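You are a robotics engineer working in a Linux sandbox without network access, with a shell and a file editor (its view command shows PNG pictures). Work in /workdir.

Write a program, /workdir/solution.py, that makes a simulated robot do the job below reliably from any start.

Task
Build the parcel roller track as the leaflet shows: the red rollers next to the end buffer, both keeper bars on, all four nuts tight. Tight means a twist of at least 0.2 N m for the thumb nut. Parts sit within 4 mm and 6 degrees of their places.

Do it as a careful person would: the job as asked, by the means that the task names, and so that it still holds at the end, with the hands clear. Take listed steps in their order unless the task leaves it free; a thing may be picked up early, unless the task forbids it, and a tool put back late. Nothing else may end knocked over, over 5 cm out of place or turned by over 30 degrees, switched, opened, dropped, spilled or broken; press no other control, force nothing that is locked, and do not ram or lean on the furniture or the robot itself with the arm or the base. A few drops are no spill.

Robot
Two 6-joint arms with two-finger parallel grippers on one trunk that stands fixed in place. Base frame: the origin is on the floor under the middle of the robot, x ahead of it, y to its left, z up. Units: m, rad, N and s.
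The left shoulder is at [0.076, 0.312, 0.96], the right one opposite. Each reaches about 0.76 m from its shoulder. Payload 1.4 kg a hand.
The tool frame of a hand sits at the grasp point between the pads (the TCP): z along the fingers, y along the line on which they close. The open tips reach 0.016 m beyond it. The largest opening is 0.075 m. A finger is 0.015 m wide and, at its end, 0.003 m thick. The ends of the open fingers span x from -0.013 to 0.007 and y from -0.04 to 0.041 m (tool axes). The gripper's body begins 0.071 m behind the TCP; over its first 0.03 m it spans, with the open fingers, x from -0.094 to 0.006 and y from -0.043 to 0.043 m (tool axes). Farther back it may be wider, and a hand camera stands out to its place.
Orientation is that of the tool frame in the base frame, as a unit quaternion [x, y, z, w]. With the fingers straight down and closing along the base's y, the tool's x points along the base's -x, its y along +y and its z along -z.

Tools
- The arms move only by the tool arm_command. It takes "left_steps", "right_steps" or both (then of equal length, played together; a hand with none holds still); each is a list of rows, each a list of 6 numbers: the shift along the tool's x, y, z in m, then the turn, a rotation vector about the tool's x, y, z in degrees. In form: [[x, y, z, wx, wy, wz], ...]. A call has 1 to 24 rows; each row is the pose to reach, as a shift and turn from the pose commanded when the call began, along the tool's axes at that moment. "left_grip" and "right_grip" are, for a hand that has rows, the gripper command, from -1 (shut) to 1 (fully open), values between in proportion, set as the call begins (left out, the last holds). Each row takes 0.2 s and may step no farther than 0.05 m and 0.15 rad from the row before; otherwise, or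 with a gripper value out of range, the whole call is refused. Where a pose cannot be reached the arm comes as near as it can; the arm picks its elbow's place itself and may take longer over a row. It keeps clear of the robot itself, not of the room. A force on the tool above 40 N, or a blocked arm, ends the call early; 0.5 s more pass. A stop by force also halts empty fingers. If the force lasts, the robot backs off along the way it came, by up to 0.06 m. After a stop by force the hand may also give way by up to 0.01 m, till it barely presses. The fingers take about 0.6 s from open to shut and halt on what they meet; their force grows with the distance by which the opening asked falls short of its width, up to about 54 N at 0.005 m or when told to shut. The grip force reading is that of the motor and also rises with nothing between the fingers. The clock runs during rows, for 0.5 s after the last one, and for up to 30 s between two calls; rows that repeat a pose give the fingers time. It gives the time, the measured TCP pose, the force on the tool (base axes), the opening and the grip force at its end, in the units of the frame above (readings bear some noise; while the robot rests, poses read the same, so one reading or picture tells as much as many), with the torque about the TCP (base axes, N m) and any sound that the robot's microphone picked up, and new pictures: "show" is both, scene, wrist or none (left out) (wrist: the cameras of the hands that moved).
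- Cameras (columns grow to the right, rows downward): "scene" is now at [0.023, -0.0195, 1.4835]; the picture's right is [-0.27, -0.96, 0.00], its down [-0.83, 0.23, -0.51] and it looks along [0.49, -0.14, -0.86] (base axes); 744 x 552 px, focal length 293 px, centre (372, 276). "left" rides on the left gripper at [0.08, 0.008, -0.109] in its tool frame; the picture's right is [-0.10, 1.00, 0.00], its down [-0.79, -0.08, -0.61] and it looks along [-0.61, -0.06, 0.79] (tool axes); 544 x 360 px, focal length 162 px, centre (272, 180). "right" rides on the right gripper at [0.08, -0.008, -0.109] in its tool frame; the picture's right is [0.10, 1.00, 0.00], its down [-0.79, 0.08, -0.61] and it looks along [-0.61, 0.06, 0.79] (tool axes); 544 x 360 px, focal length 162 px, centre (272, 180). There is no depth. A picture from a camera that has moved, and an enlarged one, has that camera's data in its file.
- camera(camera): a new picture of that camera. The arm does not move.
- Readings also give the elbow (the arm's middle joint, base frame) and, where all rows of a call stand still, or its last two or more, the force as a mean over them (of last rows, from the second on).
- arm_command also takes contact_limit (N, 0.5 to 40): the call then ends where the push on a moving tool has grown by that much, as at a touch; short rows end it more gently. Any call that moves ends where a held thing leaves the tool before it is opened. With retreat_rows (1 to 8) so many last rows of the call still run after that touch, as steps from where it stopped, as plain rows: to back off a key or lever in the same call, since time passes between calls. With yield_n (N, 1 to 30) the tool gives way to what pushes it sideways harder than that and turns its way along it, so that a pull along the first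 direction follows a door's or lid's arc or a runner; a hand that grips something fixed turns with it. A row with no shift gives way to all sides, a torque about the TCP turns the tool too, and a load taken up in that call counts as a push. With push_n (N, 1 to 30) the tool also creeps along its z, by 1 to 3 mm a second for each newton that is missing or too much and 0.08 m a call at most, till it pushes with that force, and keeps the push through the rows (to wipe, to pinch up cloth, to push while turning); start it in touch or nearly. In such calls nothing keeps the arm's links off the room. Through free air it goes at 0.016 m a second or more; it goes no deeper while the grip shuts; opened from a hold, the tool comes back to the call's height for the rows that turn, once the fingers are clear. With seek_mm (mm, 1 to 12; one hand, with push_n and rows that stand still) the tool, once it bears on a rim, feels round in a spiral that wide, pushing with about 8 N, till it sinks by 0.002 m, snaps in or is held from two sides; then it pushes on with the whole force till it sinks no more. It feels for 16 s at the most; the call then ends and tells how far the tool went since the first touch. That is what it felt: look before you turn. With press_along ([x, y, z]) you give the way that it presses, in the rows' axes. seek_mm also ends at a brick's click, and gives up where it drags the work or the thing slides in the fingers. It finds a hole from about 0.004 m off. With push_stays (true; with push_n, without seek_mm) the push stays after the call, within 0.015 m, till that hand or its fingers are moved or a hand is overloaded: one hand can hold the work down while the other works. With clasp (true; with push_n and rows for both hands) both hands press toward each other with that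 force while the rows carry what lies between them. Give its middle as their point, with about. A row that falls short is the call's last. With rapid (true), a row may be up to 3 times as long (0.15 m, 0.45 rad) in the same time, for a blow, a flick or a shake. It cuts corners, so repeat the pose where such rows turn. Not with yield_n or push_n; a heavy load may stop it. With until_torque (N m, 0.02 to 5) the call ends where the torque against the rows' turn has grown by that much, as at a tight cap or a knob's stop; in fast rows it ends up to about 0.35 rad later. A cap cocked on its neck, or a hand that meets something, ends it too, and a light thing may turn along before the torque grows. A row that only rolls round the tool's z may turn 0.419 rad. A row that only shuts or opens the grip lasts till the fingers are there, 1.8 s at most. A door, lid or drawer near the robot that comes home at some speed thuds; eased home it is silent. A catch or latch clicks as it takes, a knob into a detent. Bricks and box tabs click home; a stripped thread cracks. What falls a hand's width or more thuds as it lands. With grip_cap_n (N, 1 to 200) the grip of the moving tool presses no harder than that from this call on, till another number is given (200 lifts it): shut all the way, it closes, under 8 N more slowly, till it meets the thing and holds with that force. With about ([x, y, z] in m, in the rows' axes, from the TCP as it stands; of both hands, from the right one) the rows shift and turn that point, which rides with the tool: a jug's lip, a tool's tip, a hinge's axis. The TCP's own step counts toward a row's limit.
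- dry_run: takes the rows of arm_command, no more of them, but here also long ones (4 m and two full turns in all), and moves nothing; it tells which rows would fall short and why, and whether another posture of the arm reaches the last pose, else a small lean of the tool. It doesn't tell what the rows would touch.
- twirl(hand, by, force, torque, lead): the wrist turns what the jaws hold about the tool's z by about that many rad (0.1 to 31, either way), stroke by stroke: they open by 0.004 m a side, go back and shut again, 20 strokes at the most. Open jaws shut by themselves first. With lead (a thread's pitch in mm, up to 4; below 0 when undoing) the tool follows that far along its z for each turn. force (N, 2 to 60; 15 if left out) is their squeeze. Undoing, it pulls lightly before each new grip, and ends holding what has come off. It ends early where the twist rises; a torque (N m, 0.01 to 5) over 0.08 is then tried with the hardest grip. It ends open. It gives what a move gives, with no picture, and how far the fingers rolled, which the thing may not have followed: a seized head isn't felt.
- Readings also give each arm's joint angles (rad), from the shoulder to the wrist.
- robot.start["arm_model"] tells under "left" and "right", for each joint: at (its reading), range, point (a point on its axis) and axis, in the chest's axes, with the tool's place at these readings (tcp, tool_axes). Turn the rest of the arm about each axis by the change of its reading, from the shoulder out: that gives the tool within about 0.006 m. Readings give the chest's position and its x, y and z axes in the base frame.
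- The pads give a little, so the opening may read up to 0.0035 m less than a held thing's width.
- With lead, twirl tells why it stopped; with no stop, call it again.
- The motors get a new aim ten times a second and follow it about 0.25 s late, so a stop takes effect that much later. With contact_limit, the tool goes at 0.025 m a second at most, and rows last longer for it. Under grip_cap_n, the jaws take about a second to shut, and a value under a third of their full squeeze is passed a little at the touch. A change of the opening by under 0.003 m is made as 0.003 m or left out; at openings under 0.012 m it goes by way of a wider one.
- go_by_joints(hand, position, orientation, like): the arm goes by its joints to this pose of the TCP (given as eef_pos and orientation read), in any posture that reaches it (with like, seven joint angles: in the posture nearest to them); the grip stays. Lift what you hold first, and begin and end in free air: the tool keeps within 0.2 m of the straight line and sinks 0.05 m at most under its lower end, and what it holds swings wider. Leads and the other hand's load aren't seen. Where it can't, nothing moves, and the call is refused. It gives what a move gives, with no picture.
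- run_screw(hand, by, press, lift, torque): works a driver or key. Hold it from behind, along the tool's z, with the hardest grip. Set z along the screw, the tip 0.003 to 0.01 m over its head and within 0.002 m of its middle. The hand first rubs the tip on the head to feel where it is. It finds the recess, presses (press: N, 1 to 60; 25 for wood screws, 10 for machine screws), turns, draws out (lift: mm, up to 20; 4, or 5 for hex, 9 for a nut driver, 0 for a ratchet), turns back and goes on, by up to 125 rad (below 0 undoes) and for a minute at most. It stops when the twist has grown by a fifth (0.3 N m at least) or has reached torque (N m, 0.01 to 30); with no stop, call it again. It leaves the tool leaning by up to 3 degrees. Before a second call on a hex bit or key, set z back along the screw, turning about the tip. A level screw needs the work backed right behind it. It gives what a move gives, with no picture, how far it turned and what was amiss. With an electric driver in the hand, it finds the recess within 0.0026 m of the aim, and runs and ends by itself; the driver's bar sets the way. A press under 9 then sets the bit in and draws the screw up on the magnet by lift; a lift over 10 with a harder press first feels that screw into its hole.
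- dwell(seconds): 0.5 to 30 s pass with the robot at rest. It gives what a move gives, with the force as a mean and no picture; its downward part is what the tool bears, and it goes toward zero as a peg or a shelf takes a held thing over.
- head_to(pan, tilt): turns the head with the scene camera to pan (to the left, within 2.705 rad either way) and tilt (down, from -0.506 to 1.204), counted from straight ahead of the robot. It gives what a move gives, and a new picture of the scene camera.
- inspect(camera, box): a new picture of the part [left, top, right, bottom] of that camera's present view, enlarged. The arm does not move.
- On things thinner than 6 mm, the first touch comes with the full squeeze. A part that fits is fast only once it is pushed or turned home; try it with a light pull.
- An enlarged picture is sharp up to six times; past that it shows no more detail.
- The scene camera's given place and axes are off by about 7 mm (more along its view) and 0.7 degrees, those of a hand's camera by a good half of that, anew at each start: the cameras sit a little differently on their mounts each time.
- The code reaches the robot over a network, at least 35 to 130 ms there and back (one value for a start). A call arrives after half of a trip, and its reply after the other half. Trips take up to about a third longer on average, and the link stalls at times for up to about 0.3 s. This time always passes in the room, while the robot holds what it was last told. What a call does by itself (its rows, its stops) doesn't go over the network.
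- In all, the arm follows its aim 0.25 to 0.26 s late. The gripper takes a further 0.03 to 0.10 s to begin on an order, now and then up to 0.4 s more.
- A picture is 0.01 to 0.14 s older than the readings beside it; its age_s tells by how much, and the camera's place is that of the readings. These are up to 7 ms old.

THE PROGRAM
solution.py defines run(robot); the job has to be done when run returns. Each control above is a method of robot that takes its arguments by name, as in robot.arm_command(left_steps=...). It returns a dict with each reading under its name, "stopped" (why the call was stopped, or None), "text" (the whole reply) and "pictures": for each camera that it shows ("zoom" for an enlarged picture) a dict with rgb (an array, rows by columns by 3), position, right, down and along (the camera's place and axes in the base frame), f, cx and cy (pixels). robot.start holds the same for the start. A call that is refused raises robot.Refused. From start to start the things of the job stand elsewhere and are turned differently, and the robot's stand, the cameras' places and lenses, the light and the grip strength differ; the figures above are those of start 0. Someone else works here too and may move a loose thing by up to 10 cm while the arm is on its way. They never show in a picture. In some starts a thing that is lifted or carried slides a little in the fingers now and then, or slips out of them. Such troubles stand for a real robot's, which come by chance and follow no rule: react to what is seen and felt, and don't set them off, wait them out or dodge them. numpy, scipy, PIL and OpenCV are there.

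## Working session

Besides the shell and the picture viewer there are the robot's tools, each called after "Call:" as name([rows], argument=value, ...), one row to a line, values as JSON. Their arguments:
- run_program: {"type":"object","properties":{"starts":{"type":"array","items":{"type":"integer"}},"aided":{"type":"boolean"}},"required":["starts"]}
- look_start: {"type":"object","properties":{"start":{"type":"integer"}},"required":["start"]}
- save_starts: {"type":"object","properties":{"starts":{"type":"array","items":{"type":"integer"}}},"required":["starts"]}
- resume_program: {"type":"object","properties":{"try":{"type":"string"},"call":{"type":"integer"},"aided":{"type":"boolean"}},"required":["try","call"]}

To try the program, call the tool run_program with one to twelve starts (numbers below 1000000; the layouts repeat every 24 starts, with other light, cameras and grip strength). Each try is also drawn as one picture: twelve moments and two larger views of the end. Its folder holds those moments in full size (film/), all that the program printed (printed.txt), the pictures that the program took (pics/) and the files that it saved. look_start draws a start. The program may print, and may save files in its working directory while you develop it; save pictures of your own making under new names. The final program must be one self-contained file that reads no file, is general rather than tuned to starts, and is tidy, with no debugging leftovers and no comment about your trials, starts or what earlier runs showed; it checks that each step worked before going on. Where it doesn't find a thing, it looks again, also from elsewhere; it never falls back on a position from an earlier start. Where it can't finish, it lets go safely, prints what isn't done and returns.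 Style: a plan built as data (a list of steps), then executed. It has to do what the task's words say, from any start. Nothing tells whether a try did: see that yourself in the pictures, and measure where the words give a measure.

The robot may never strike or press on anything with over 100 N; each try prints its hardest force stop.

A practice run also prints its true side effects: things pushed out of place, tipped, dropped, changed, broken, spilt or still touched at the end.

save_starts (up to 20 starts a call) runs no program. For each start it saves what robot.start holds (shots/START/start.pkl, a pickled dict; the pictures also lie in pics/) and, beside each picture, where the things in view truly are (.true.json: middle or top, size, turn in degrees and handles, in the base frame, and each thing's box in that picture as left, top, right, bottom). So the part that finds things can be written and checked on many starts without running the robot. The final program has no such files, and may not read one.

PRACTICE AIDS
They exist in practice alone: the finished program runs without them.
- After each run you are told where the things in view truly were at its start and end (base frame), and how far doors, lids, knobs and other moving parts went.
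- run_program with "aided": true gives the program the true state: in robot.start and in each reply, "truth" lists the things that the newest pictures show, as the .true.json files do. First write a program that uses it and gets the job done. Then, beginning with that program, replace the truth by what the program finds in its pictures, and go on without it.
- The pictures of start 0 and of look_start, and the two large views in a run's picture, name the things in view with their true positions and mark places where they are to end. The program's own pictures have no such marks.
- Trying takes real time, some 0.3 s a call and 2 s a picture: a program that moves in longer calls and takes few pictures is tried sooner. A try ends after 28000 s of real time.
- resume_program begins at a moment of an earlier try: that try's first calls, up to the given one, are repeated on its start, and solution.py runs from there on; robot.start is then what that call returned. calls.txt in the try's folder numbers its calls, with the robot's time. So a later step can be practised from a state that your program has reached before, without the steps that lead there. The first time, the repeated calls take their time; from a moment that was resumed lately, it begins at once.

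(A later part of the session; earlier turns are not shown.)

```bash
cd /workdir/dev && export OMP_NUM_THREADS=1 OPENBLAS_NUM_THREADS=1; (ERR=1 MOVE=1 timeout 3000 python3 sim.py "range(12,36)" > /tmp/simA.txt 2>&1 &) ; (ERR=1 MOVE=1 timeout 3000 python3 sim.py "range(36,60)" > /tmp/simB.txt 2>&1 &) ; cat p1_geom.py p2_shape.py p3_parts.py
```

```text
from itertools import islice, product

import cv2
import numpy as np
from scipy.linalg import eigvalsh
from scipy.ndimage import grey_dilation
from scipy.spatial.transform import Rotation

MM = 0.001
DEG = np.pi / 180
EX, EY, EZ = np.eye(3)
HANDS = ("left", "right")


class Trouble(Exception):
    """A step did not go as planned."""


# ---------------------------------------------------------------- rigid motions (4 x 4 matrices)

def unit(v):
    v = np.asarray(v, float)
    return v / np.maximum(np.linalg.norm(v, axis=-1, keepdims=True), 1e-12)


def turn(rotvec):
    return Rotation.from_rotvec(rotvec).as_matrix()


def turn_of(R):
    return Rotation.from_matrix(R[:3, :3]).as_rotvec()


def pose(p=(0, 0, 0), R=np.eye(3)):
    T = np.eye(4)
    T[:3, :3], T[:3, 3] = R[:3, :3], p
    return T


def flat_pose(p, yaw):
    return pose(p, turn(EZ * yaw))


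def inv(T):
    return pose(-T[:3, :3].T @ T[:3, 3], T[:3, :3].T)


def apply(T, points):
    return np.asarray(points, float) @ T[:3, :3].T + T[:3, 3]


def shifted(T, shift):
    return pose(T[:3, 3] + shift, T)


def nudged(T, step):
    """T shifted by step[:3] and turned about its own origin by step[3:], both in the outer axes."""
    return pose(T[:3, 3] + step[:3], turn(step[3:]) @ T[:3, :3])


def gap(A, B):
    """The step that takes pose A to pose B."""
    return np.r_[B[:3, 3] - A[:3, 3], turn_of(B[:3, :3] @ A[:3, :3].T)]


def yaw_of(T):
    return np.arctan2(T[1, 0], T[0, 0])


def wrap(angle, period=2 * np.pi):
    return (angle + period / 2) % period - period / 2


def length(v):
    return float(np.linalg.norm(v))


# ---------------------------------------------------------------- shapes

TABLE, BLUE, YELLOW, WOOD, RED, STEEL, BLACK, HOLE, HAND, NOT_HAND = range(10)


class Shape:
    """A rigid thing made of convex blocks and round pieces, with points along its edges (sizes given in mm)."""

    SPACING = 1.5 * MM
    FACES = 10

    def __init__(self, ribbed=False):
        self.ribbed = ribbed        # its round pieces have no clean outline
        self.planes, self.block_colours, self.rounds, self.holes = [], [], [], []
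        self.points, self.tangents, self.corners = [], [], []

    def line(self, a, b):
        n = max(1, int(length(b - a) / self.SPACING))
        self.points.append(a + np.outer((np.arange(n) + 0.5) / n, b - a))
        self.tangents.append(np.tile(unit(b - a), (n, 1)))

    def circle(self, centre, axis, radius):
        e1 = unit(np.cross(axis, EX if abs(axis[0]) < 0.9 else EY))
        e2 = np.cross(axis, e1)
        a = np.linspace(0, 2 * np.pi, max(24, int(radius * 2 * np.pi / MM)), endpoint=False)[:, None]
        self.points.append(centre + radius * (np.cos(a) * e1 + np.sin(a) * e2))
        self.tangents.append(np.cos(a) * e2 - np.sin(a) * e1)

    def block(self, colour, near, far, edges_above=-np.inf):
        """The convex body between two matching polygons; edges that lie wholly below edges_above are not used."""
        near, far = np.array(near, float) * MM, np.array(far, float) * MM
        n, middle = len(near), (near.mean(0) + far.mean(0)) / 2
        faces = [near[:3], far[:3]] + [np.array([near[i], near[(i + 1) % n], far[i]]) for i in range(n)]
        planes = []
        for a, b, c in faces:
            normal = unit(np.cross(b - a, c - a))
            normal *= np.sign(normal @ (a - middle))
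            planes.append(np.r_[normal, normal @ a])
        self.planes.append(planes + planes[:1] * (self.FACES - len(planes)))
        self.block_colours.append(colour)
        self.corners += [near, far]
        for i in range(n):
            for a, b in ((near[i], near[i - 1]), (far[i], far[i - 1]), (near[i], far[i])):
                if max(a[2], b[2]) > edges_above * MM:
                    self.line(a, b)

    def wall(self, colour, outline, y, edges_above=-np.inf):
        """An outline in x and z, drawn out from y[0] to y[1]."""
        self.block(colour, *([(x, side, z) for x, z in outline] for side in y), edges_above)

    def box(self, colour, x, y, z, edges_above=-np.inf):
        self.wall(colour, [(x[0], z[0]), (x[1], z[0]), (x[1], z[1]), (x[0], z[1])], y, edges_above)

    def round(self, colour, a, b, radius, end_radius=None, rims=(True, True)):
        a, b = np.array(a, float) * MM, np.array(b, float) * MM
        radii = radius * MM, (end_radius or radius) * MM
        self.rounds.append((a, b, *radii, colour))
        spread = max(radii) * np.sqrt(1 - unit(b - a) ** 2)
        self.corners += [np.array([p + s * spread for p in (a, b) for s in (-1, 1)])]
        for centre, r, wanted in zip((a, b), radii, rims):
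            if wanted:
                self.circle(centre, unit(b - a), r)

    def hole(self, centre, radius):
        """The mouth of a hole along z."""
        self.holes.append((np.array(centre, float) * MM, radius * MM))
        self.circle(self.holes[-1][0], EZ, radius * MM)

    def done(self):
        self.planes = np.array(self.planes).reshape(-1, self.FACES, 4)
        self.block_colours = np.array(self.block_colours, int)
        self.points, self.tangents = np.vstack(self.points), np.vstack(self.tangents)
        corners = np.vstack(self.corners)
        self.low, self.high = corners.min(0), corners.max(0)
        return self

    def edges(self, eye):
        """Points and tangents of all edges, with the outlines of the round pieces as seen from eye."""
        points, tangents = [self.points], [self.tangents]
        for a, b, r0, r1, _ in () if self.ribbed else self.rounds:
            axis = unit(b - a)
            out = eye - a - axis * ((eye - a) @ axis)
            along = (eye - a) @ axis / length(b - a)
            cos = (r0 + (r1 - r0) * along) / max(length(out), 1e-9)
            n = int(length(b - a) / self.SPACING)
            if abs(cos) < 1 and n:
                for side in (-1, 1):
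                    radial = unit(out) * cos + side * np.cross(axis, unit(out)) * np.sqrt(1 - cos ** 2)
                    p, q = a + r0 * radial, b + r1 * radial
                    points.append(p + np.outer((np.arange(n) + 0.5) / n, q - p))
                    tangents.append(np.tile(unit(q - p), (n, 1)))
        return np.vstack(points), np.vstack(tangents)

    def cast(self, eye, rays):
        """Where the rays from eye first meet the shape: distance, colour and normal."""
        depth, colour, normal = np.full(len(rays), np.inf), np.zeros(len(rays), int), np.zeros((len(rays), 3))
        safe = np.where(np.abs(rays) < 1e-9, 1e-9, rays)
        t0, t1 = (self.low - eye) / safe, (self.high - eye) / safe
        near = np.flatnonzero(np.maximum(np.minimum(t0, t1).max(1), 0) <= np.maximum(t0, t1).min(1) + 1e-6)
        if not len(near):
            return depth, colour, normal
        d, rows = rays[near], np.arange(len(near))

        def keep(t, c, n):
            better = t < depth[near]
            i = near[better]
            depth[i], colour[i], normal[i] = t[better], np.broadcast_to(c, t.shape)[better], n[better]

        if len(self.planes):
            normals = self.planes[..., :3].transpose(1, 0, 2)
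            room = (self.planes[..., 3] - self.planes[..., :3] @ eye).T[:, None, :].astype(np.float32)
            speed = (d @ normals.transpose(0, 2, 1)).astype(np.float32)
            t = room / np.where(np.abs(speed) < 1e-9, 1e-9, speed)
            entries = np.where(speed <= -1e-9, t, -np.inf)
            enter, leave = entries.max(0), np.where(speed > -1e-9, t, np.inf).min(0)
            enter = np.where((enter < leave) & (enter > 0), enter, np.inf)
            block = enter.argmin(1)
            keep(enter[rows, block], self.block_colours[block], normals[entries[:, rows, block].argmax(0), block])
        for a, b, r0, r1, c in self.rounds:
            axis, size, o = unit(b - a), length(b - a), eye - a
            slope, oa, da = (r1 - r0) / size, o @ axis, d @ axis
            oc, dc, r = o - oa * axis, d - np.outer(da, axis), r0 + slope * oa
            qa, qb, qc = (dc ** 2).sum(1) - (slope * da) ** 2, dc @ oc - r * slope * da, oc @ oc - r ** 2
            disc = qb ** 2 - qa * qc
            t = (-qb - np.sqrt(np.maximum(disc, 0))) / np.where(np.abs(qa) < 1e-12, 1e-12, qa)
            h = oa + t * da
            keep(np.where((disc > 0) & (t > 0) & (h >= 0) & (h <= size), t, np.inf), c,
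                 unit(unit(oc + t[:, None] * dc) - slope * axis))
            if not 0 <= oa <= size:
                level, radius, facing = (0, r0, -axis) if oa < 0 else (size, r1, axis)
                t = (level - oa) / np.where(np.abs(da) < 1e-9, 1e-9, da)
                inside = np.linalg.norm(oc + t[:, None] * dc, axis=1) < radius
                keep(np.where(inside & (t > 0), t, np.inf), c, np.tile(facing, (len(d), 1)))
        hit = near[np.isfinite(depth[near])]
        for centre, radius in self.holes:
            spot = eye + rays[hit] * depth[hit, None] - centre
            colour[hit[(np.hypot(spot[:, 0], spot[:, 1]) < radius) & (np.abs(spot[:, 2]) < 0.2 * MM)]] = HOLE
        return depth, colour, normal

    def distance(self, points):
        """About how far each point is outside the shape (below 0: inside)."""
        best = np.full(len(points), np.inf)
        if len(self.planes):
            best = (self.planes[..., :3] @ points.T - self.planes[..., 3:]).max(1).min(0)
        for a, b, r0, r1, _ in self.rounds:
            along = (points - a) @ unit(b - a)
            out = np.linalg.norm(points - a - np.outer(along, unit(b - a)), axis=1) - max(r0, r1)
            best = np.minimum(best, np.maximum(out, np.maximum(-along, along - length(b - a))))
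        return best

    def comb(self, colour, x, y, z, slots, slot_width, slot_floor, bevel):
        """A rail along x with bevelled slots across its top."""
        self.box(colour, x, y, (z[0], slot_floor), z[0])
        ends = [x[0]] + [s + side * slot_width / 2 for s in slots for side in (-1, 1)] + [x[1]]
        for a, b in zip(ends[::2], ends[1::2]):
            rise = [(b, z[1])] if b == x[1] else [(b, z[1] - bevel[1]), (b - bevel[0], z[1])]
            fall = [(a, z[1])] if a == x[0] else [(a + bevel[0], z[1]), (a, z[1] - bevel[1])]
            self.wall(colour, [(a, slot_floor), (b, slot_floor)] + rise + fall, y, slot_floor)


# ---------------------------------------------------------------- the kit (sizes in mm)

SLOTS = -171.5 + 45 * np.arange(8)          # along the frame, towards the end buffer
STUDS = (-201, 173)
RAIL_Y, RAIL_TOP, SLOT_FLOOR, AXLE_Z, STUD_TOP = 75, 45, 36, 40, 74
PIN_X, PIN_Y, PIN_TOP, TIE_TOP = 201.3, 35, 58, 30
TIES = ((-214, -189, 18), (-26.5, -1.5, 18), (188.5, 214, TIE_TOP))
RACK_SLOTS, RACK_AXLE_Z = 45 * (np.arange(4) - 1.5), 24.7
BAR_HOLE = 187


def frame_shape():
    s = Shape()
    for side in (-1, 1):
        y = side * RAIL_Y
        s.comb(BLUE, (-214, 214), (y - 8, y + 8), (4, RAIL_TOP), SLOTS, 9, SLOT_FLOOR, (2, 2))
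        for x in STUDS:
            s.round(STEEL, (x, y, RAIL_TOP), (x, y, STUD_TOP - 0.5), 2.9, rims=(False, False))
        s.round(STEEL, (PIN_X, side * PIN_Y, TIE_TOP), (PIN_X, side * PIN_Y, PIN_TOP - 1), 4, rims=(False, False))
    for *x, top in TIES:
        s.box(BLUE, x, (8 - RAIL_Y, RAIL_Y - 8), (4, top), 4)
    return s.done()


def rack_shape():
    s = Shape()
    s.box(WOOD, (-84, 84), (-69, 69), (0, 6), 0)
    for y in ((-83, -69), (69, 83)):
        s.comb(WOOD, (-84, 84), y, (0, 28), RACK_SLOTS, 10, 20.7, (1.5, 1.5))
    return s.done()


def roller_shape(colour):
    s = Shape()
    s.round(colour, (0, -61.2, 0), (0, 61.2, 0), 14.1)
    for side in (-1, 1):
        s.round(BLACK, (0, side * 61.2, 0), (0, side * 64.6, 0), 14.1, 12.7, rims=(False, True))
        s.round(STEEL, (0, side * 64.6, 0), (0, side * 81.7, 0), 3.8, rims=(False, True))
    return s.done()


def bar_shape():
    s = Shape()
    s.box(YELLOW, (-198, 198), (-8, 8), (-8, 8))
    for x in (-BAR_HOLE, BAR_HOLE):
        s.hole((x, 0, 8), 3.5)
    return s.done()


def buffer_shape():
    s = Shape()
    s.box(BLACK, (-10.7, 10.7), (-50, 50), (-25, 25))
    for y in (-PIN_Y, PIN_Y):
        s.hole((0, y, 25), 4.8)
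    return s.done()


def nut_shape():
    s = Shape(ribbed=True)
    s.round(BLACK, (0, 0, -3.9), (0, 0, 9), 13.1)
    s.round(YELLOW, (0, 0, -9), (0, 0, -3.9), 9.2)
    for z in (-9, 9):
        s.hole((0, 0, z), 3.3)
    return s.done()


# A finger of a shut hand, in the tool's axes: at each z, its span in x and in y.
FINGER = np.array([(16, 6.5, -4.8, 0.1, 2.8), (2.9, 6.3, -16.4, 0.05, 5.2), (-11.2, 6.7, -29, 0.9, 7.6),
                   (-27.2, 6.5, -44.6, 2.2, 14.35), (-47.1, 6.4, -54, 2.2, 22.7), (-66.5, 5.4, -52.1, 3.3, 29)])


def finger_shape(side):
    sections = [[(x, side * y, z) for x, y in ((near, pad), (far, pad), (far, back), (near, back))]
                for z, near, far, pad, back in FINGER]
    s = Shape()
    for a, b in zip(sections, sections[1:]):
        s.block(HAND, a, b)
    return s.done()


def gripper_shape():
    s = Shape()
    s.box(HAND, (-96, 8), (-50, 50), (-101, -64))
    s.round(HAND, (-44, 0, -101), (-44, 0, -210), 40)
    s.round(HAND, (-10, 0, -150), (85, 0, -125), 8)
    return s.done()


def finger_skin():
    points = []
    for z in range(16, -69, -4):
        near, _, pad, back = (np.interp(-z, -FINGER[:, 0], column) for column in FINGER.T[1:])
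        far = np.interp(-z, (-16, 71), (-4.8, -94))
        points += [(x, y, z) for x in np.linspace(near, far, int((near - far) / 6) + 2) for y in (pad, back)]
        points.append((far, (pad + back) / 2, z))
    return np.array(points) * MM


def hand_skin(opening):
    """Points all over the parts of a hand that come near the work: fingers, gripper and camera."""
    finger = FINGER_SKIN + EY * opening / 2
    return np.vstack([finger, finger * (1, -1, 1), GRIPPER_SKIN])


FINGER_SKIN = finger_skin()
GRIPPER_SKIN = MM * np.array([(x, y, -70) for x in range(-96, 9, 13) for y in range(-45, 46, 15)]
                             + [(x, y, z) for x, z in ((96, -97), (80, -109), (110, -115)) for y in range(-30, 31, 10)])
SHAPES = {"frame": frame_shape(), "rack": rack_shape(), "steel": roller_shape(STEEL), "red": roller_shape(RED),
          "bar": bar_shape(), "buffer": buffer_shape(), "nut": nut_shape(), "hand": gripper_shape()}
FINGERS = {side: finger_shape(side) for side in (-1, 1)}
```

```bash
cd /workdir/dev && cat p4_see.py p5_arm.py
```

```text
# ---------------------------------------------------------------- pictures and the fit of shapes to them

FEW = 20        # edge points: fewer prove little


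class Thing:
    """Something with a pose T, and mostly a shape. It moves with its parent: the table, a rack, the frame or a hand."""

    def __init__(self, kind, T, parent=None, shape=None):
        self.kind, self.shape = kind, shape or SHAPES.get(kind)
        self.parent, self.local = None, None
        self.grips, self.origin = {}, None      # while it is held: by which hands, and where it can be put back
        self.seat = None                        # the place on its parent that slots or pins keep it in
        self.fallen = False                     # it may lie any way up, and on other parts
        self.seen, self.sought, self.cov = 0, 0, None
        self.put(T, parent)

    def put(self, T, parent=None):
        self.parent = parent or self.parent
        self.local = inv(self.parent.T) @ T if self.parent else T

    @property
    def T(self):
        return self.parent.T @ self.local if self.parent else self.local

    @property
    def p(self):
        return self.T[:3, 3]

    @property
    def line(self):
        """The thing itself and all that it rides on."""
        return [self] + (self.parent.line if self.parent else [])

    def hold(self, hands):
        """Notes the poses of the hands that grip it, in its own axes."""
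        self.grips = {hand: inv(self.T) @ hand.T for hand in hands}

    def follow(self):
        """Takes the pose that agrees best with where the hands that grip it are now."""
        marks = 0.01 * np.vstack([np.eye(3), -np.eye(3)])
        own = np.vstack([apply(G, marks) for G in self.grips.values()])
        now = np.vstack([apply(hand.T, marks) for hand in self.grips])
        R = Rotation.align_vectors(now - now.mean(0), own - own.mean(0))[0].as_matrix()
        self.put(pose(now.mean(0) - R @ own.mean(0), R))

    @property
    def share(self):
        """The share of its visible edges that the last fit found where they should be."""
        return self.seen / max(self.sought, FEW)


def told_pose(shot):
    axes = np.array([shot["right"], shot["down"], shot["along"]], float).T
    return pose(shot["position"], Rotation.from_matrix(axes).as_matrix())


def table_colour(rgb):
    """The colour of the table, told by its surplus of green, which is the same in warm and in cold light."""
    x = cv2.blur(rgb[..., :3], (3, 3))[::3, ::3].reshape(-1, 3).astype(float) + 1
    tint = np.log(x) @ [[-1, 1], [2, 0], [-1, -1]]
    green = np.all(np.abs(tint - (0.43, -0.1)) < (0.15, 0.45), 1) & (x[:, 1] > 35)
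    if green.mean() < 0.01:
        return None
    return np.median(x[np.all(np.abs(tint - np.median(tint[green], 0)) < 0.12, 1) & (x[:, 1] > 35)], 0)


def likeness(rgb, green):
    """For each colour in the last axis: how much it looks like TABLE, BLUE, ... (0 to 1), judged against the table."""
    def over(x, edge, width):
        return np.clip((x - edge) / width + 0.5, 0, 1)

    log = np.log((rgb + 4) / (green + 4))
    a, b, light = log[..., 0] - log[..., 1], log[..., 2] - log[..., 1], log.mean(-1)
    blue = over(b - a, 0.3, 0.2)
    red = over(a, 0.72, 0.2)
    yellow = over(-b - a, 0.05, 0.2) * over(-b, 0.3, 0.15)
    wood = over(a - b, 0.3, 0.15) * over(a, 0.22, 0.1) * (1 - yellow) * (1 - red)
    greenish = over(-np.hypot(a, b), -0.15, 0.1)
    table = greenish * over(light, -1.1, 0.3)
    plain = (1 - blue) * (1 - red) * (1 - yellow)
    steel = plain * over(light, -0.8, 0.3) * (1 - 0.7 * table) * (1 - 0.7 * wood)
    black = plain * over(-light, 0.38, 0.35) * (1 - 0.7 * table)
    return np.stack([(table + greenish) / 2, blue, yellow, wood, red, steel, black, over(-light, 0, 0.4),
                     plain * over(-light, 0.4, 0.3), 1 - plain * over(-light, 0.55, 0.3)], -1)


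class Picture:
    def __init__(self, shot, camera, green):
        self.camera = camera
        self.rgb = shot["rgb"][..., :3].astype(np.float32)
        self.f, self.centre = shot["f"], np.array([shot["cx"], shot["cy"]], float)
        self.size = np.array(self.rgb.shape[1::-1])
        self.green = green
        self.blurred = {}

    def project(self, points):
        """Pixels of points that are given in the camera's axes."""
        return self.centre + self.f * points[..., :2] / np.maximum(points[..., 2:], 1e-3)

    def rays(self, pixels):
        pixels = np.asarray(pixels, float)
        return unit(np.concatenate([(pixels - self.centre) / self.f, np.ones_like(pixels[..., :1])], -1))

    def sample(self, pixels, scale):
        if scale not in self.blurred:
            self.blurred[scale] = cv2.GaussianBlur(self.rgb, (0, 0), 0.6 * scale)
        grid = (pixels - 0.5).astype(np.float32)
        return cv2.remap(self.blurred[scale], grid, None, cv2.INTER_LINEAR, borderMode=cv2.BORDER_REPLICATE)

    def place(self, things):
        """The things' shapes with their poses in the camera's axes."""
        view = inv(self.camera.T)
        return [(thing.shape, view @ thing.T) for thing in things]


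def cast(placed, rays):
    """First hits of the camera's rays on (shape, pose in the camera's axes) pairs: depth, colour, normal."""
    depth, colour, normal = np.full(len(rays), np.inf), np.full(len(rays), TABLE), np.zeros((len(rays), 3))
    for shape, T in placed:
        t, c, n = shape.cast(inv(T)[:3, 3], rays @ T[:3, :3])
        better = t < depth
        depth[better], colour[better], normal[better] = t[better], c[better], n[better] @ T[:3, :3].T
    return depth, colour, normal


def visible_edges(picture, placed, wanted, scale, most=400):
    """Edge points of placed[i], i in wanted, that the picture should show, with the colours on their two sides."""
    owner, local, seen_at, across = [], [], [], []
    for i in wanted:
        shape, T = placed[i]
        points, tangents = shape.edges(inv(T)[:3, 3])
        X = apply(T, points)
        pixels = picture.project(X)
        run = picture.project(X + MM * tangents @ T[:3, :3].T) - pixels
        speed = np.linalg.norm(run, axis=1)
        ok = np.flatnonzero((X[:, 2] > 0.02) & (speed > 0.2 * picture.f * MM / np.maximum(X[:, 2], 0.02))
                            & np.all((pixels > 4 * scale) & (pixels < picture.size - 4 * scale), 1))
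        steps = np.cumsum(np.minimum(speed[ok] * Shape.SPACING / MM, 3 * scale))
        if len(ok):
            ok = ok[np.unique((steps / max(3 * scale, steps[-1] / (3 * most))).astype(int), return_index=True)[1]]
        owner.append(np.full(len(ok), i))
        local.append(points[ok])
        seen_at.append(X[ok])
        across.append(unit(run[ok][:, ::-1] * [1, -1]))
    owner, local, X, across = (np.concatenate(v) for v in (owner, local, seen_at, across))
    ok = cast(placed, unit(X))[0] > np.linalg.norm(X, axis=1) - 0.4 * MM
    owner, local, X, across = owner[ok], local[ok], X[ok], across[ok]
    offsets = np.array([-2.2 * scale, -0.1, 0.1, 2.2 * scale])[:, None, None]
    depth, colour, normal = cast(placed, picture.rays(picture.project(X) + offsets * across).reshape(-1, 3))
    depth, colour, normal = depth.reshape(4, -1), colour.reshape(4, -1), normal.reshape(4, -1, 3)
    rise = (normal[3] - normal[0]) @ picture.camera.T[2, :3]
    finger = np.array([shape in FINGERS.values() for shape, _ in placed])[owner]
    plain = (colour[0] == colour[1]) & (colour[2] == colour[3]) & (finger | np.all(colour != HAND, 0))
    crease = ((normal[1] * normal[2]).sum(1) < 0.9) & (np.abs(rise) > 0.5) & (colour[0] != STEEL) & ~finger
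    ok = plain & ((colour[0] != colour[3]) | crease)
    colour[(colour != HAND) & finger] = NOT_HAND
    matt_crease = (colour[0] == colour[3]) & (colour[0] != YELLOW)
    sign = np.sign(rise) * matt_crease + (colour[0] == HOLE) - 1 * (colour[3] == HOLE)
    return owner[ok], local[ok], X[ok], across[ok], colour[0][ok], colour[3][ok], sign[ok]


def find_edges(picture, pixels, across, before, after, sign, scale, reach):
    """Searches across each expected edge for a step between its two colours. Gives pixels and which were found."""
    reach = np.broadcast_to(reach, len(pixels))[:, None]
    n = int(np.ceil(reach.max() / scale * 2))
    offsets = np.arange(-n - 6, n + 7) * scale / 2
    line = pixels[:, None] + offsets[:, None] * across[:, None]
    side = (across[:, ::-1] * [1, -1])[:, None] * scale
    profile = sum(picture.sample(line + k * side, scale) for k in (-1, 0, 1)) / 3
    like = likeness(profile, picture.green)
    root = np.sqrt(profile + 4)
    step = root[:, 7:-3] - root[:, 3:-7]
    strength = np.where(sign[:, None] == 0, np.linalg.norm(step, axis=2), step.sum(2) * sign[:, None] / 1.73)
    rows = np.arange(len(pixels))
    other = like[rows, :, np.maximum(before, after)]
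    like[..., TABLE] = np.maximum(like[..., TABLE], 0.5 - other)        # beyond the table, anything else may show
    like[..., YELLOW] = np.maximum(like[..., YELLOW], 0.6 * like[..., WOOD])        # brown where it mirrors the hand
    gate = like[rows, 1:-11, before] * like[rows, 11:-1, after]
    lower, middle, upper = strength[:, :-2], strength[:, 1:-1], strength[:, 2:]
    peak = (middle >= lower) & (middle > upper) & (middle > 0.3) & (gate > 0.2) & (np.abs(offsets[6:-6]) <= reach)
    score = peak * gate * middle / (middle + 1.5) * np.exp(-0.5 * (offsets[6:-6] / (0.7 * reach)) ** 2)
    best = score.argmax(1)
    lower, middle, upper = lower[rows, best], middle[rows, best], upper[rows, best]
    fine = np.clip((upper - lower) / np.maximum(2 * (2 * middle - lower - upper), 1e-6), -0.5, 0.5)
    return pixels + (offsets[6 + best] + fine * scale / 2)[:, None] * across, score[rows, best] > 0


def weakest_share(picture, things, wanted):
    """The share of the wanted things' edges that are where they should be, in the direction in which it is least."""
    indices = [things.index(thing) for thing in wanted]
    _, _, X, across, *looks = visible_edges(picture, picture.place(things), indices, 1)
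    if len(X) < FEW:
        return 0.0
    pulls = unit(np.c_[across, -(across * X[:, :2]).sum(1) / X[:, 2]])
    found, ok = find_edges(picture, picture.project(X), across, *looks, 1, 3)
    ok &= np.linalg.norm(found - picture.project(X), axis=1) < 1.5
    return eigvalsh(pulls[ok].T @ pulls[ok], pulls.T @ pulls + 1e-3 * np.eye(3))[0]


def fit(pictures, things, doubts, slack, wanted=None):
    """Moves all that is in doubt (things, cameras, what carries them) until the things' edges match the pictures.

    doubts tells how far each may be off, in shifts and turns along its own axes; slack, how far (rad) each round
    searches. Only the edges of the wanted things count (left out: all but the robot); the others just hide.
    """
    free = list(doubts)
    prior = [thing.local for thing in free]
    weight = 1 / np.square(np.concatenate([doubts[thing] for thing in free]))
    wanted = wanted or [thing for thing in things if thing.kind not in ("hand", "finger")]
    indices = [things.index(thing) for thing in wanted]

    def misses(picture, owner, local, found, across, moves):
        stack, camera = np.array([thing.T for thing in things])[owner], picture.camera.T
        points = np.einsum("nij,nj->ni", stack[:, :3, :3], local) + stack[:, :3, 3]
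        X = apply(inv(camera), points)
        z = np.maximum(X[:, 2], 1e-3)
        pull = np.c_[across, -(across * X[:, :2]).sum(1) / z] * (picture.f / z)[:, None] @ camera[:3, :3].T
        J = np.zeros((len(X), len(weight)))
        for k, thing in enumerate(free):
            rows, T = np.flatnonzero(moves[owner, k]), thing.T
            own = pull[rows] @ T[:3, :3] * moves[owner[rows], k, None]
            J[rows, 6 * k:6 * k + 6] = np.c_[own, np.cross(apply(inv(T), points[rows]), own)]
        return ((found - picture.project(X)) * across).sum(1), J

    for angle in slack:
        matches, sought = [], np.zeros(len(things), int)
        for picture in pictures:
            scale = int(np.clip(angle * picture.f / 12, 1, 3))
            owner, local, X, across, *looks = visible_edges(picture, picture.place(things), indices, scale)
            if len(owner):
                reach = np.maximum(3, angle * picture.f * np.clip(0.18 / X[:, 2], 1, 3))
                found, ok = find_edges(picture, picture.project(X), across, *looks, scale, reach)
                moves = np.array([[(f in thing.line) - (f in picture.camera.line) for f in free] for thing in things])
                matches.append((picture, reach[ok], owner[ok], local[ok], found[ok], across[ok], moves))
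                sought += np.bincount(owner, minlength=len(things))
        for narrowing in (0.6, 0.4, 0.25, 0.15, 0.1):
            offs = [inv(thing.local) @ P for thing, P in zip(free, prior)]
            pull = weight * np.concatenate([np.r_[off[:3, 3], turn_of(off)] for off in offs])
            normal, seen = np.diag(weight), np.zeros(len(things), int)
            for picture, reach, *match in matches:
                miss, J = misses(picture, *match)
                width = np.maximum(0.6, narrowing * reach)
                w = 0.1 / width ** 2 / (1 + (miss / width) ** 2) ** 2
                normal += J.T @ (J * w[:, None])
                pull += J.T @ (w * miss)
                seen += np.bincount(match[0][np.abs(miss) < np.maximum(1.5, 0.3 * reach)], minlength=len(things))
            for thing, step in zip(free, np.linalg.solve(normal, pull).reshape(-1, 6)):
                thing.local = thing.local @ pose(step[:3], turn(step[3:]))
    for i in indices:
        things[i].seen, things[i].sought = seen[i], sought[i]
    cov = np.linalg.inv(normal)
    for k, thing in enumerate(free):
        thing.cov = cov[6 * k:6 * k + 6, 6 * k:6 * k + 6]
    return seen.sum() / max(sought.sum(), FEW)


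def doubt(shift, angle):
    """Doubt along and about a thing's x, y and z, given in mm and degrees."""
    return np.maximum(np.r_[np.broadcast_to(shift, 3) * MM, np.broadcast_to(angle, 3) * DEG], 1e-6)


def flat_doubt(shift, angle):
    return doubt((shift, shift, 0), (0, 0, angle))


# ---------------------------------------------------------------- an arm's kinematics

def skew(v):
    return np.array([[0, -v[2], v[1]], [v[2], 0, -v[0]], [-v[1], v[0], 0]])


class Chain:
    """Forward and inverse kinematics from the arm model that the robot gives at the start."""

    STRAIGHT = np.array([0, 1, 0, 0, 1, 0]) * np.pi / 2     # the arm points ahead, level

    def __init__(self, start, side):
        model = start["arm_model"][side]
        chest = pose(start["chest position"], np.array(start["chest axes"]).T)
        self.joints = [i for i, (low, high) in enumerate(model["range"]) if high > low]
        self.rest = np.array(model["at"])[self.joints]
        self.low, self.high = np.array(model["range"])[self.joints].T
        self.points = apply(chest, model["point"])[self.joints]
        self.axes = unit(np.array(model["axis"])[self.joints] @ chest[:3, :3].T)
        self.tool = chest @ pose(model["tcp"], Rotation.from_matrix(np.array(model["tool_axes"]).T).as_matrix())
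        self.tool, self.points, self.axes = self.posture(self.STRAIGHT)
        self.rest = self.STRAIGHT
        self.base, self.shoulder, elbow, self.wrist, yaw_point, roll_point = self.points
        self.crossing = np.array([yaw_point[0], self.base[1], roll_point[2]])
        self.sense = np.round((self.axes * [EZ, EY, EY, EY, EZ, EX]).sum(1))
        self.upper, self.lower = (complex(*v[::2]) for v in (elbow - self.shoulder, self.wrist - elbow))

    def posture(self, q):
        """The tool's pose, and each joint's point and axis."""
        R, t, points, axes = np.eye(3), np.zeros(3), [], []
        for point, axis, spin in zip(self.points, self.axes, turn(self.axes * (q - self.rest)[:, None])):
            points.append(R @ point + t)
            axes.append(R @ axis)
            R = R @ spin
            t = points[-1] - R @ point
        return pose(t, R) @ self.tool, np.array(points), np.array(axes)

    def jacobian(self, q):
        T, points, axes = self.posture(q)
        return np.vstack([np.cross(axes, T[:3, 3] - points).T, axes.T])

    def solve(self, T):
        """The joint angles for a tool pose, and the room left (m of reach; 10 degrees of a joint count as 0.03)."""
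        moved = T @ inv(self.tool)
        crossing = apply(moved, self.crossing)
        swing = np.arctan2(*(crossing - self.base)[1::-1])
        R = turn(-EZ * swing) @ moved[:3, :3]
        pitch, roll = np.arctan2(-R[2, 0], R[0, 0]), np.arctan2(-R[1, 2], R[1, 1])
        side = np.arcsin(np.clip(R[1, 0], -1, 1))
        out = length((crossing - self.base)[:2]) - (self.shoulder - self.base)[0]
        span = complex(out, crossing[2] - self.shoulder[2])
        span -= complex(*(self.crossing - self.wrist)[::2]) * np.exp(-1j * pitch)
        a, b = abs(self.upper), abs(self.lower)
        bend = np.arccos(np.clip((abs(span) ** 2 - a * a - b * b) / (2 * a * b), -1, 1))
        lift = np.angle(span / (a + b * np.exp(-1j * bend)))
        shoulder, elbow = np.angle(self.upper) - lift, bend + np.angle(self.lower / self.upper)
        q = self.STRAIGHT + self.sense * [swing, shoulder, elbow, pitch - shoulder - elbow, side, roll]
        return q, min(a + b - abs(span), 0.17 * np.minimum(q - self.low, self.high - q).min())
```

```bash
cd /workdir/dev && cat p6_robot.py
```

```text
# ---------------------------------------------------------------- the robot

DOWN = np.diag([-1.0, 1.0, -1.0])


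def tool_turn(yaw=0.0, lean=0.0, tip=0.0):
    """Fingers down, leaning away from the camera's side by lean, then tipped sideways about the yawed x."""
    return turn(EZ * yaw) @ turn(EX * tip) @ turn(-EY * lean) @ DOWN


def between(A, B, share):
    """A pose on the way from A to B, whose yaw never passes behind the arm."""
    a, b = (Rotation.from_matrix(T[:3, :3] @ DOWN).as_euler("ZXY") for T in (A, B))
    R = Rotation.from_euler("ZXY", a + share * (b - a)).as_matrix() @ DOWN
    return pose(A[:3, 3] + share * (B[:3, 3] - A[:3, 3]), R)


class Hand(Thing):
    """An arm's hand: where it is told to be (aim), where it reads (read) and where it truly is (T).

    The error of the reading is learnt from the hand's pictures, by a Kalman filter over the offsets of the six joints,
    the offset of the arm's foot, and a local rest that fades as the hand moves on.
    """

    SPREAD = np.r_[np.full(6, 2 * DEG), doubt(12, 0.8), doubt(1.5, 0.4)]
    BACKLASH = 0.11 * DEG       # to either side, of the first joint, where no weight takes it up
    WIDEST = 0.075

    def __init__(self, start, side):
        super().__init__("hand", np.eye(4))
        self.side, self.outward = side, 1 if side == "left" else -1
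        self.chain = Chain(start, side)
        self.fingers = [Thing("finger", np.eye(4), self, FINGERS[s]) for s in FINGERS]
        self.error, self.error_cov = np.zeros(18), np.diag(self.SPREAD ** 2)
        self.swing, self.lag = 0.0, 0.0     # the first joint's reading, and how far the arm trails it in the backlash
        self.note(start)
        self.aim, self.last_look, self.aim_known, self.calibrated = self.read, self.read, True, False
        self.last_open = self.WIDEST
        self.camera = Thing("camera", told_pose(start["pictures"][side]), self)
        self.mount = self.camera.local

    def note(self, reply):
        side = self.side
        self.read = pose(reply[side + "_eef_pos"], Rotation.from_quat(reply[side + "_orientation"]).as_matrix())
        self.opening = reply[side + "_opening"]
        self.force, self.torque = np.array(reply[side + "_force"]), np.array(reply[side + "_torque"])
        swung = self.swing_to(self.read)
        most = self.BACKLASH / (2 if abs(swung) > DEG else 1)       # after a long swing the arm coasts on a little
        self.swing, self.lag = self.swing + swung, np.clip(self.lag + swung, -most, most)
        self.local = self.truly(self.read)
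        for s, finger in zip(FINGERS, self.fingers):
            finger.local = pose(EY * s * self.opening / 2)

    def swing_to(self, read):
        return self.chain.solve(read)[0][0] - self.swing

    def effect(self, read):
        """How the error's 18 numbers move the tool at this reading."""
        foot = np.eye(6)
        foot[:3, 3:] = -skew(read[:3, 3] - self.chain.base)
        return np.c_[self.chain.jacobian(self.chain.solve(read)[0]), foot, np.eye(6)]

    def offset(self, read):
        H = self.effect(read)
        return H @ self.error - H[:, 0] * self.lag

    def truly(self, read):
        return nudged(read, self.offset(read))

    def reading_for(self, T, rounds=3):
        read = T
        for _ in range(rounds):
            read = nudged(T, -self.offset(read))
        return read

    def lack(self, T):
        """The step of the reading that truly brings the hand to T, through the backlash if need be."""
        goal = self.reading_for(T)
        swing = self.swing_to(goal)
        idle = np.copysign(self.BACKLASH, swing) - self.lag if abs(swing) > self.BACKLASH / 3 else 0
        return gap(self.read, goal) + self.effect(goal)[:, 0] * idle

    def room(self, T):
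        return self.chain.solve(self.reading_for(T, 1))[1]

    def path(self, A, B):
        """The way between two readings, as a function of its share: straight, or else by the joints and no lower."""
        (qa, room_a), (qb, room_b) = self.chain.solve(A), self.chain.solve(B)

        def straight(share):
            return between(A, B, share)

        def by_joints(share):
            T = self.chain.posture(qa + share * (qb - qa))[0]
            return shifted(T, EZ * max(0.0, (straight(share) - T)[2, 3]))

        least = min(self.chain.solve(straight(k / 8))[1] for k in range(1, 8))
        return by_joints if least < min(0.008, room_a, room_b) - 0.001 and min(room_a, room_b) > 0 else straight

    def learn(self):
        """Takes the pose that a fit has just given the hand into the filter."""
        way = gap(self.last_look, self.read)
        keep = np.r_[np.ones(12), np.full(6, np.exp(-0.15 - length(way[:3]) / 0.1 - length(way[3:]) / 0.5))]
        error = keep * self.error
        cov = self.error_cov * np.outer(keep, keep) + np.diag((1 - keep ** 2) * self.SPREAD ** 2)
        H, axes = self.effect(self.read), np.kron(np.eye(2), self.T[:3, :3])
        found = gap(self.read, self.T) + H[:, 0] * self.lag
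        gain = cov @ H.T @ np.linalg.inv(H @ cov @ H.T + axes @ self.cov @ axes.T)
        self.error, self.error_cov = error + gain @ (found - H @ error), cov - gain @ H @ cov
        self.error[12:] += found - H @ self.error
        self.last_look = self.read

    def unsure(self):
        """The doubt about the hand's pose, along its own axes."""
        H = np.kron(np.eye(2), self.T[:3, :3].T) @ self.effect(self.read)
        return np.hypot(np.sqrt(np.diag(H @ self.error_cov @ H.T)), doubt(2.5, 0.7))


class Body:
    """The robot's calls, with moves given as lists of poses."""

    def __init__(self, robot):
        self.robot, self.reply = robot, robot.start
        self.hands = [Hand(robot.start, side) for side in HANDS]
        self.greens = {}

    def call(self, name, **arguments):
        self.reply = getattr(self.robot, name)(**arguments)
        if "left_eef_pos" in self.reply:
            for hand in self.hands:
                hand.note(self.reply)
        return self.reply

    def picture(self, name, camera, box=None):
        """A new picture of a camera, or of a box in its view."""
        if box is None:
            shot = self.call("camera", camera=name)["pictures"][name]
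        else:
            shot = self.call("inspect", camera=name, box=[int(edge) for edge in box])["pictures"]["zoom"]
        return self.developed(name, shot, camera, box is None or name not in HANDS)

    def developed(self, name, shot, camera, shows_table=True):
        green = table_colour(shot["rgb"]) if shows_table else None
        if green is not None:
            self.greens[name] = green
        return Picture(shot, camera, self.greens.get(name, np.array([100.0, 130.0, 110.0])))

    def play(self, rows, opening=None, **options):
        """Sends each hand its list of aims, one a row. Tells why the arms stopped early, if they did."""
        count = len(next(iter(rows.values())))
        for first in range(0, count, 24):
            arguments = dict(options)
            for hand, aims in rows.items():
                steps = [inv(hand.aim) @ aim for aim in aims[first:first + 24]]
                arguments[hand.side + "_steps"] = [np.r_[D[:3, 3], turn_of(D) / DEG].tolist() for D in steps]
                if opening is not None:
                    arguments[hand.side + "_grip"] = 2 * opening / Hand.WIDEST - 1
                    hand.last_open = opening or hand.last_open
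            reply = self.call("arm_command", **arguments)
            stopped = reply["stopped"] or "out of reach" in reply["text"] and "cut short at the end of the arm's reach"
            for hand, aims in rows.items():
                hand.aim = hand.read if stopped else aims[first:first + 24][-1]
                hand.aim_known &= not stopped
            if stopped:
                return stopped
        return None

    def move(self, ways, speed=0.15, **options):
        """Takes each hand's aim through its list of poses, in step with the other hand's."""
        rows = {hand: [] for hand in ways}
        ends = [{hand: hand.aim for hand in ways}] + [dict(zip(ways, poses)) for poses in zip(*ways.values())]
        for begin, end in zip(ends, ends[1:]):
            paths = {hand: hand.path(begin[hand], end[hand]) for hand in ways}
            gaps = [gap(path(k / 8), path((k + 1) / 8)) for path in paths.values() for k in range(8)]
            count = int(8 * max(max(length(g[:3]) / (0.2 * speed), length(g[3:]) / 0.14) for g in gaps)) + 1
            for hand, path in paths.items():
                rows[hand] += [path((k + 1) / count) for k in range(count)]
        return self.play(rows, **options)
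```

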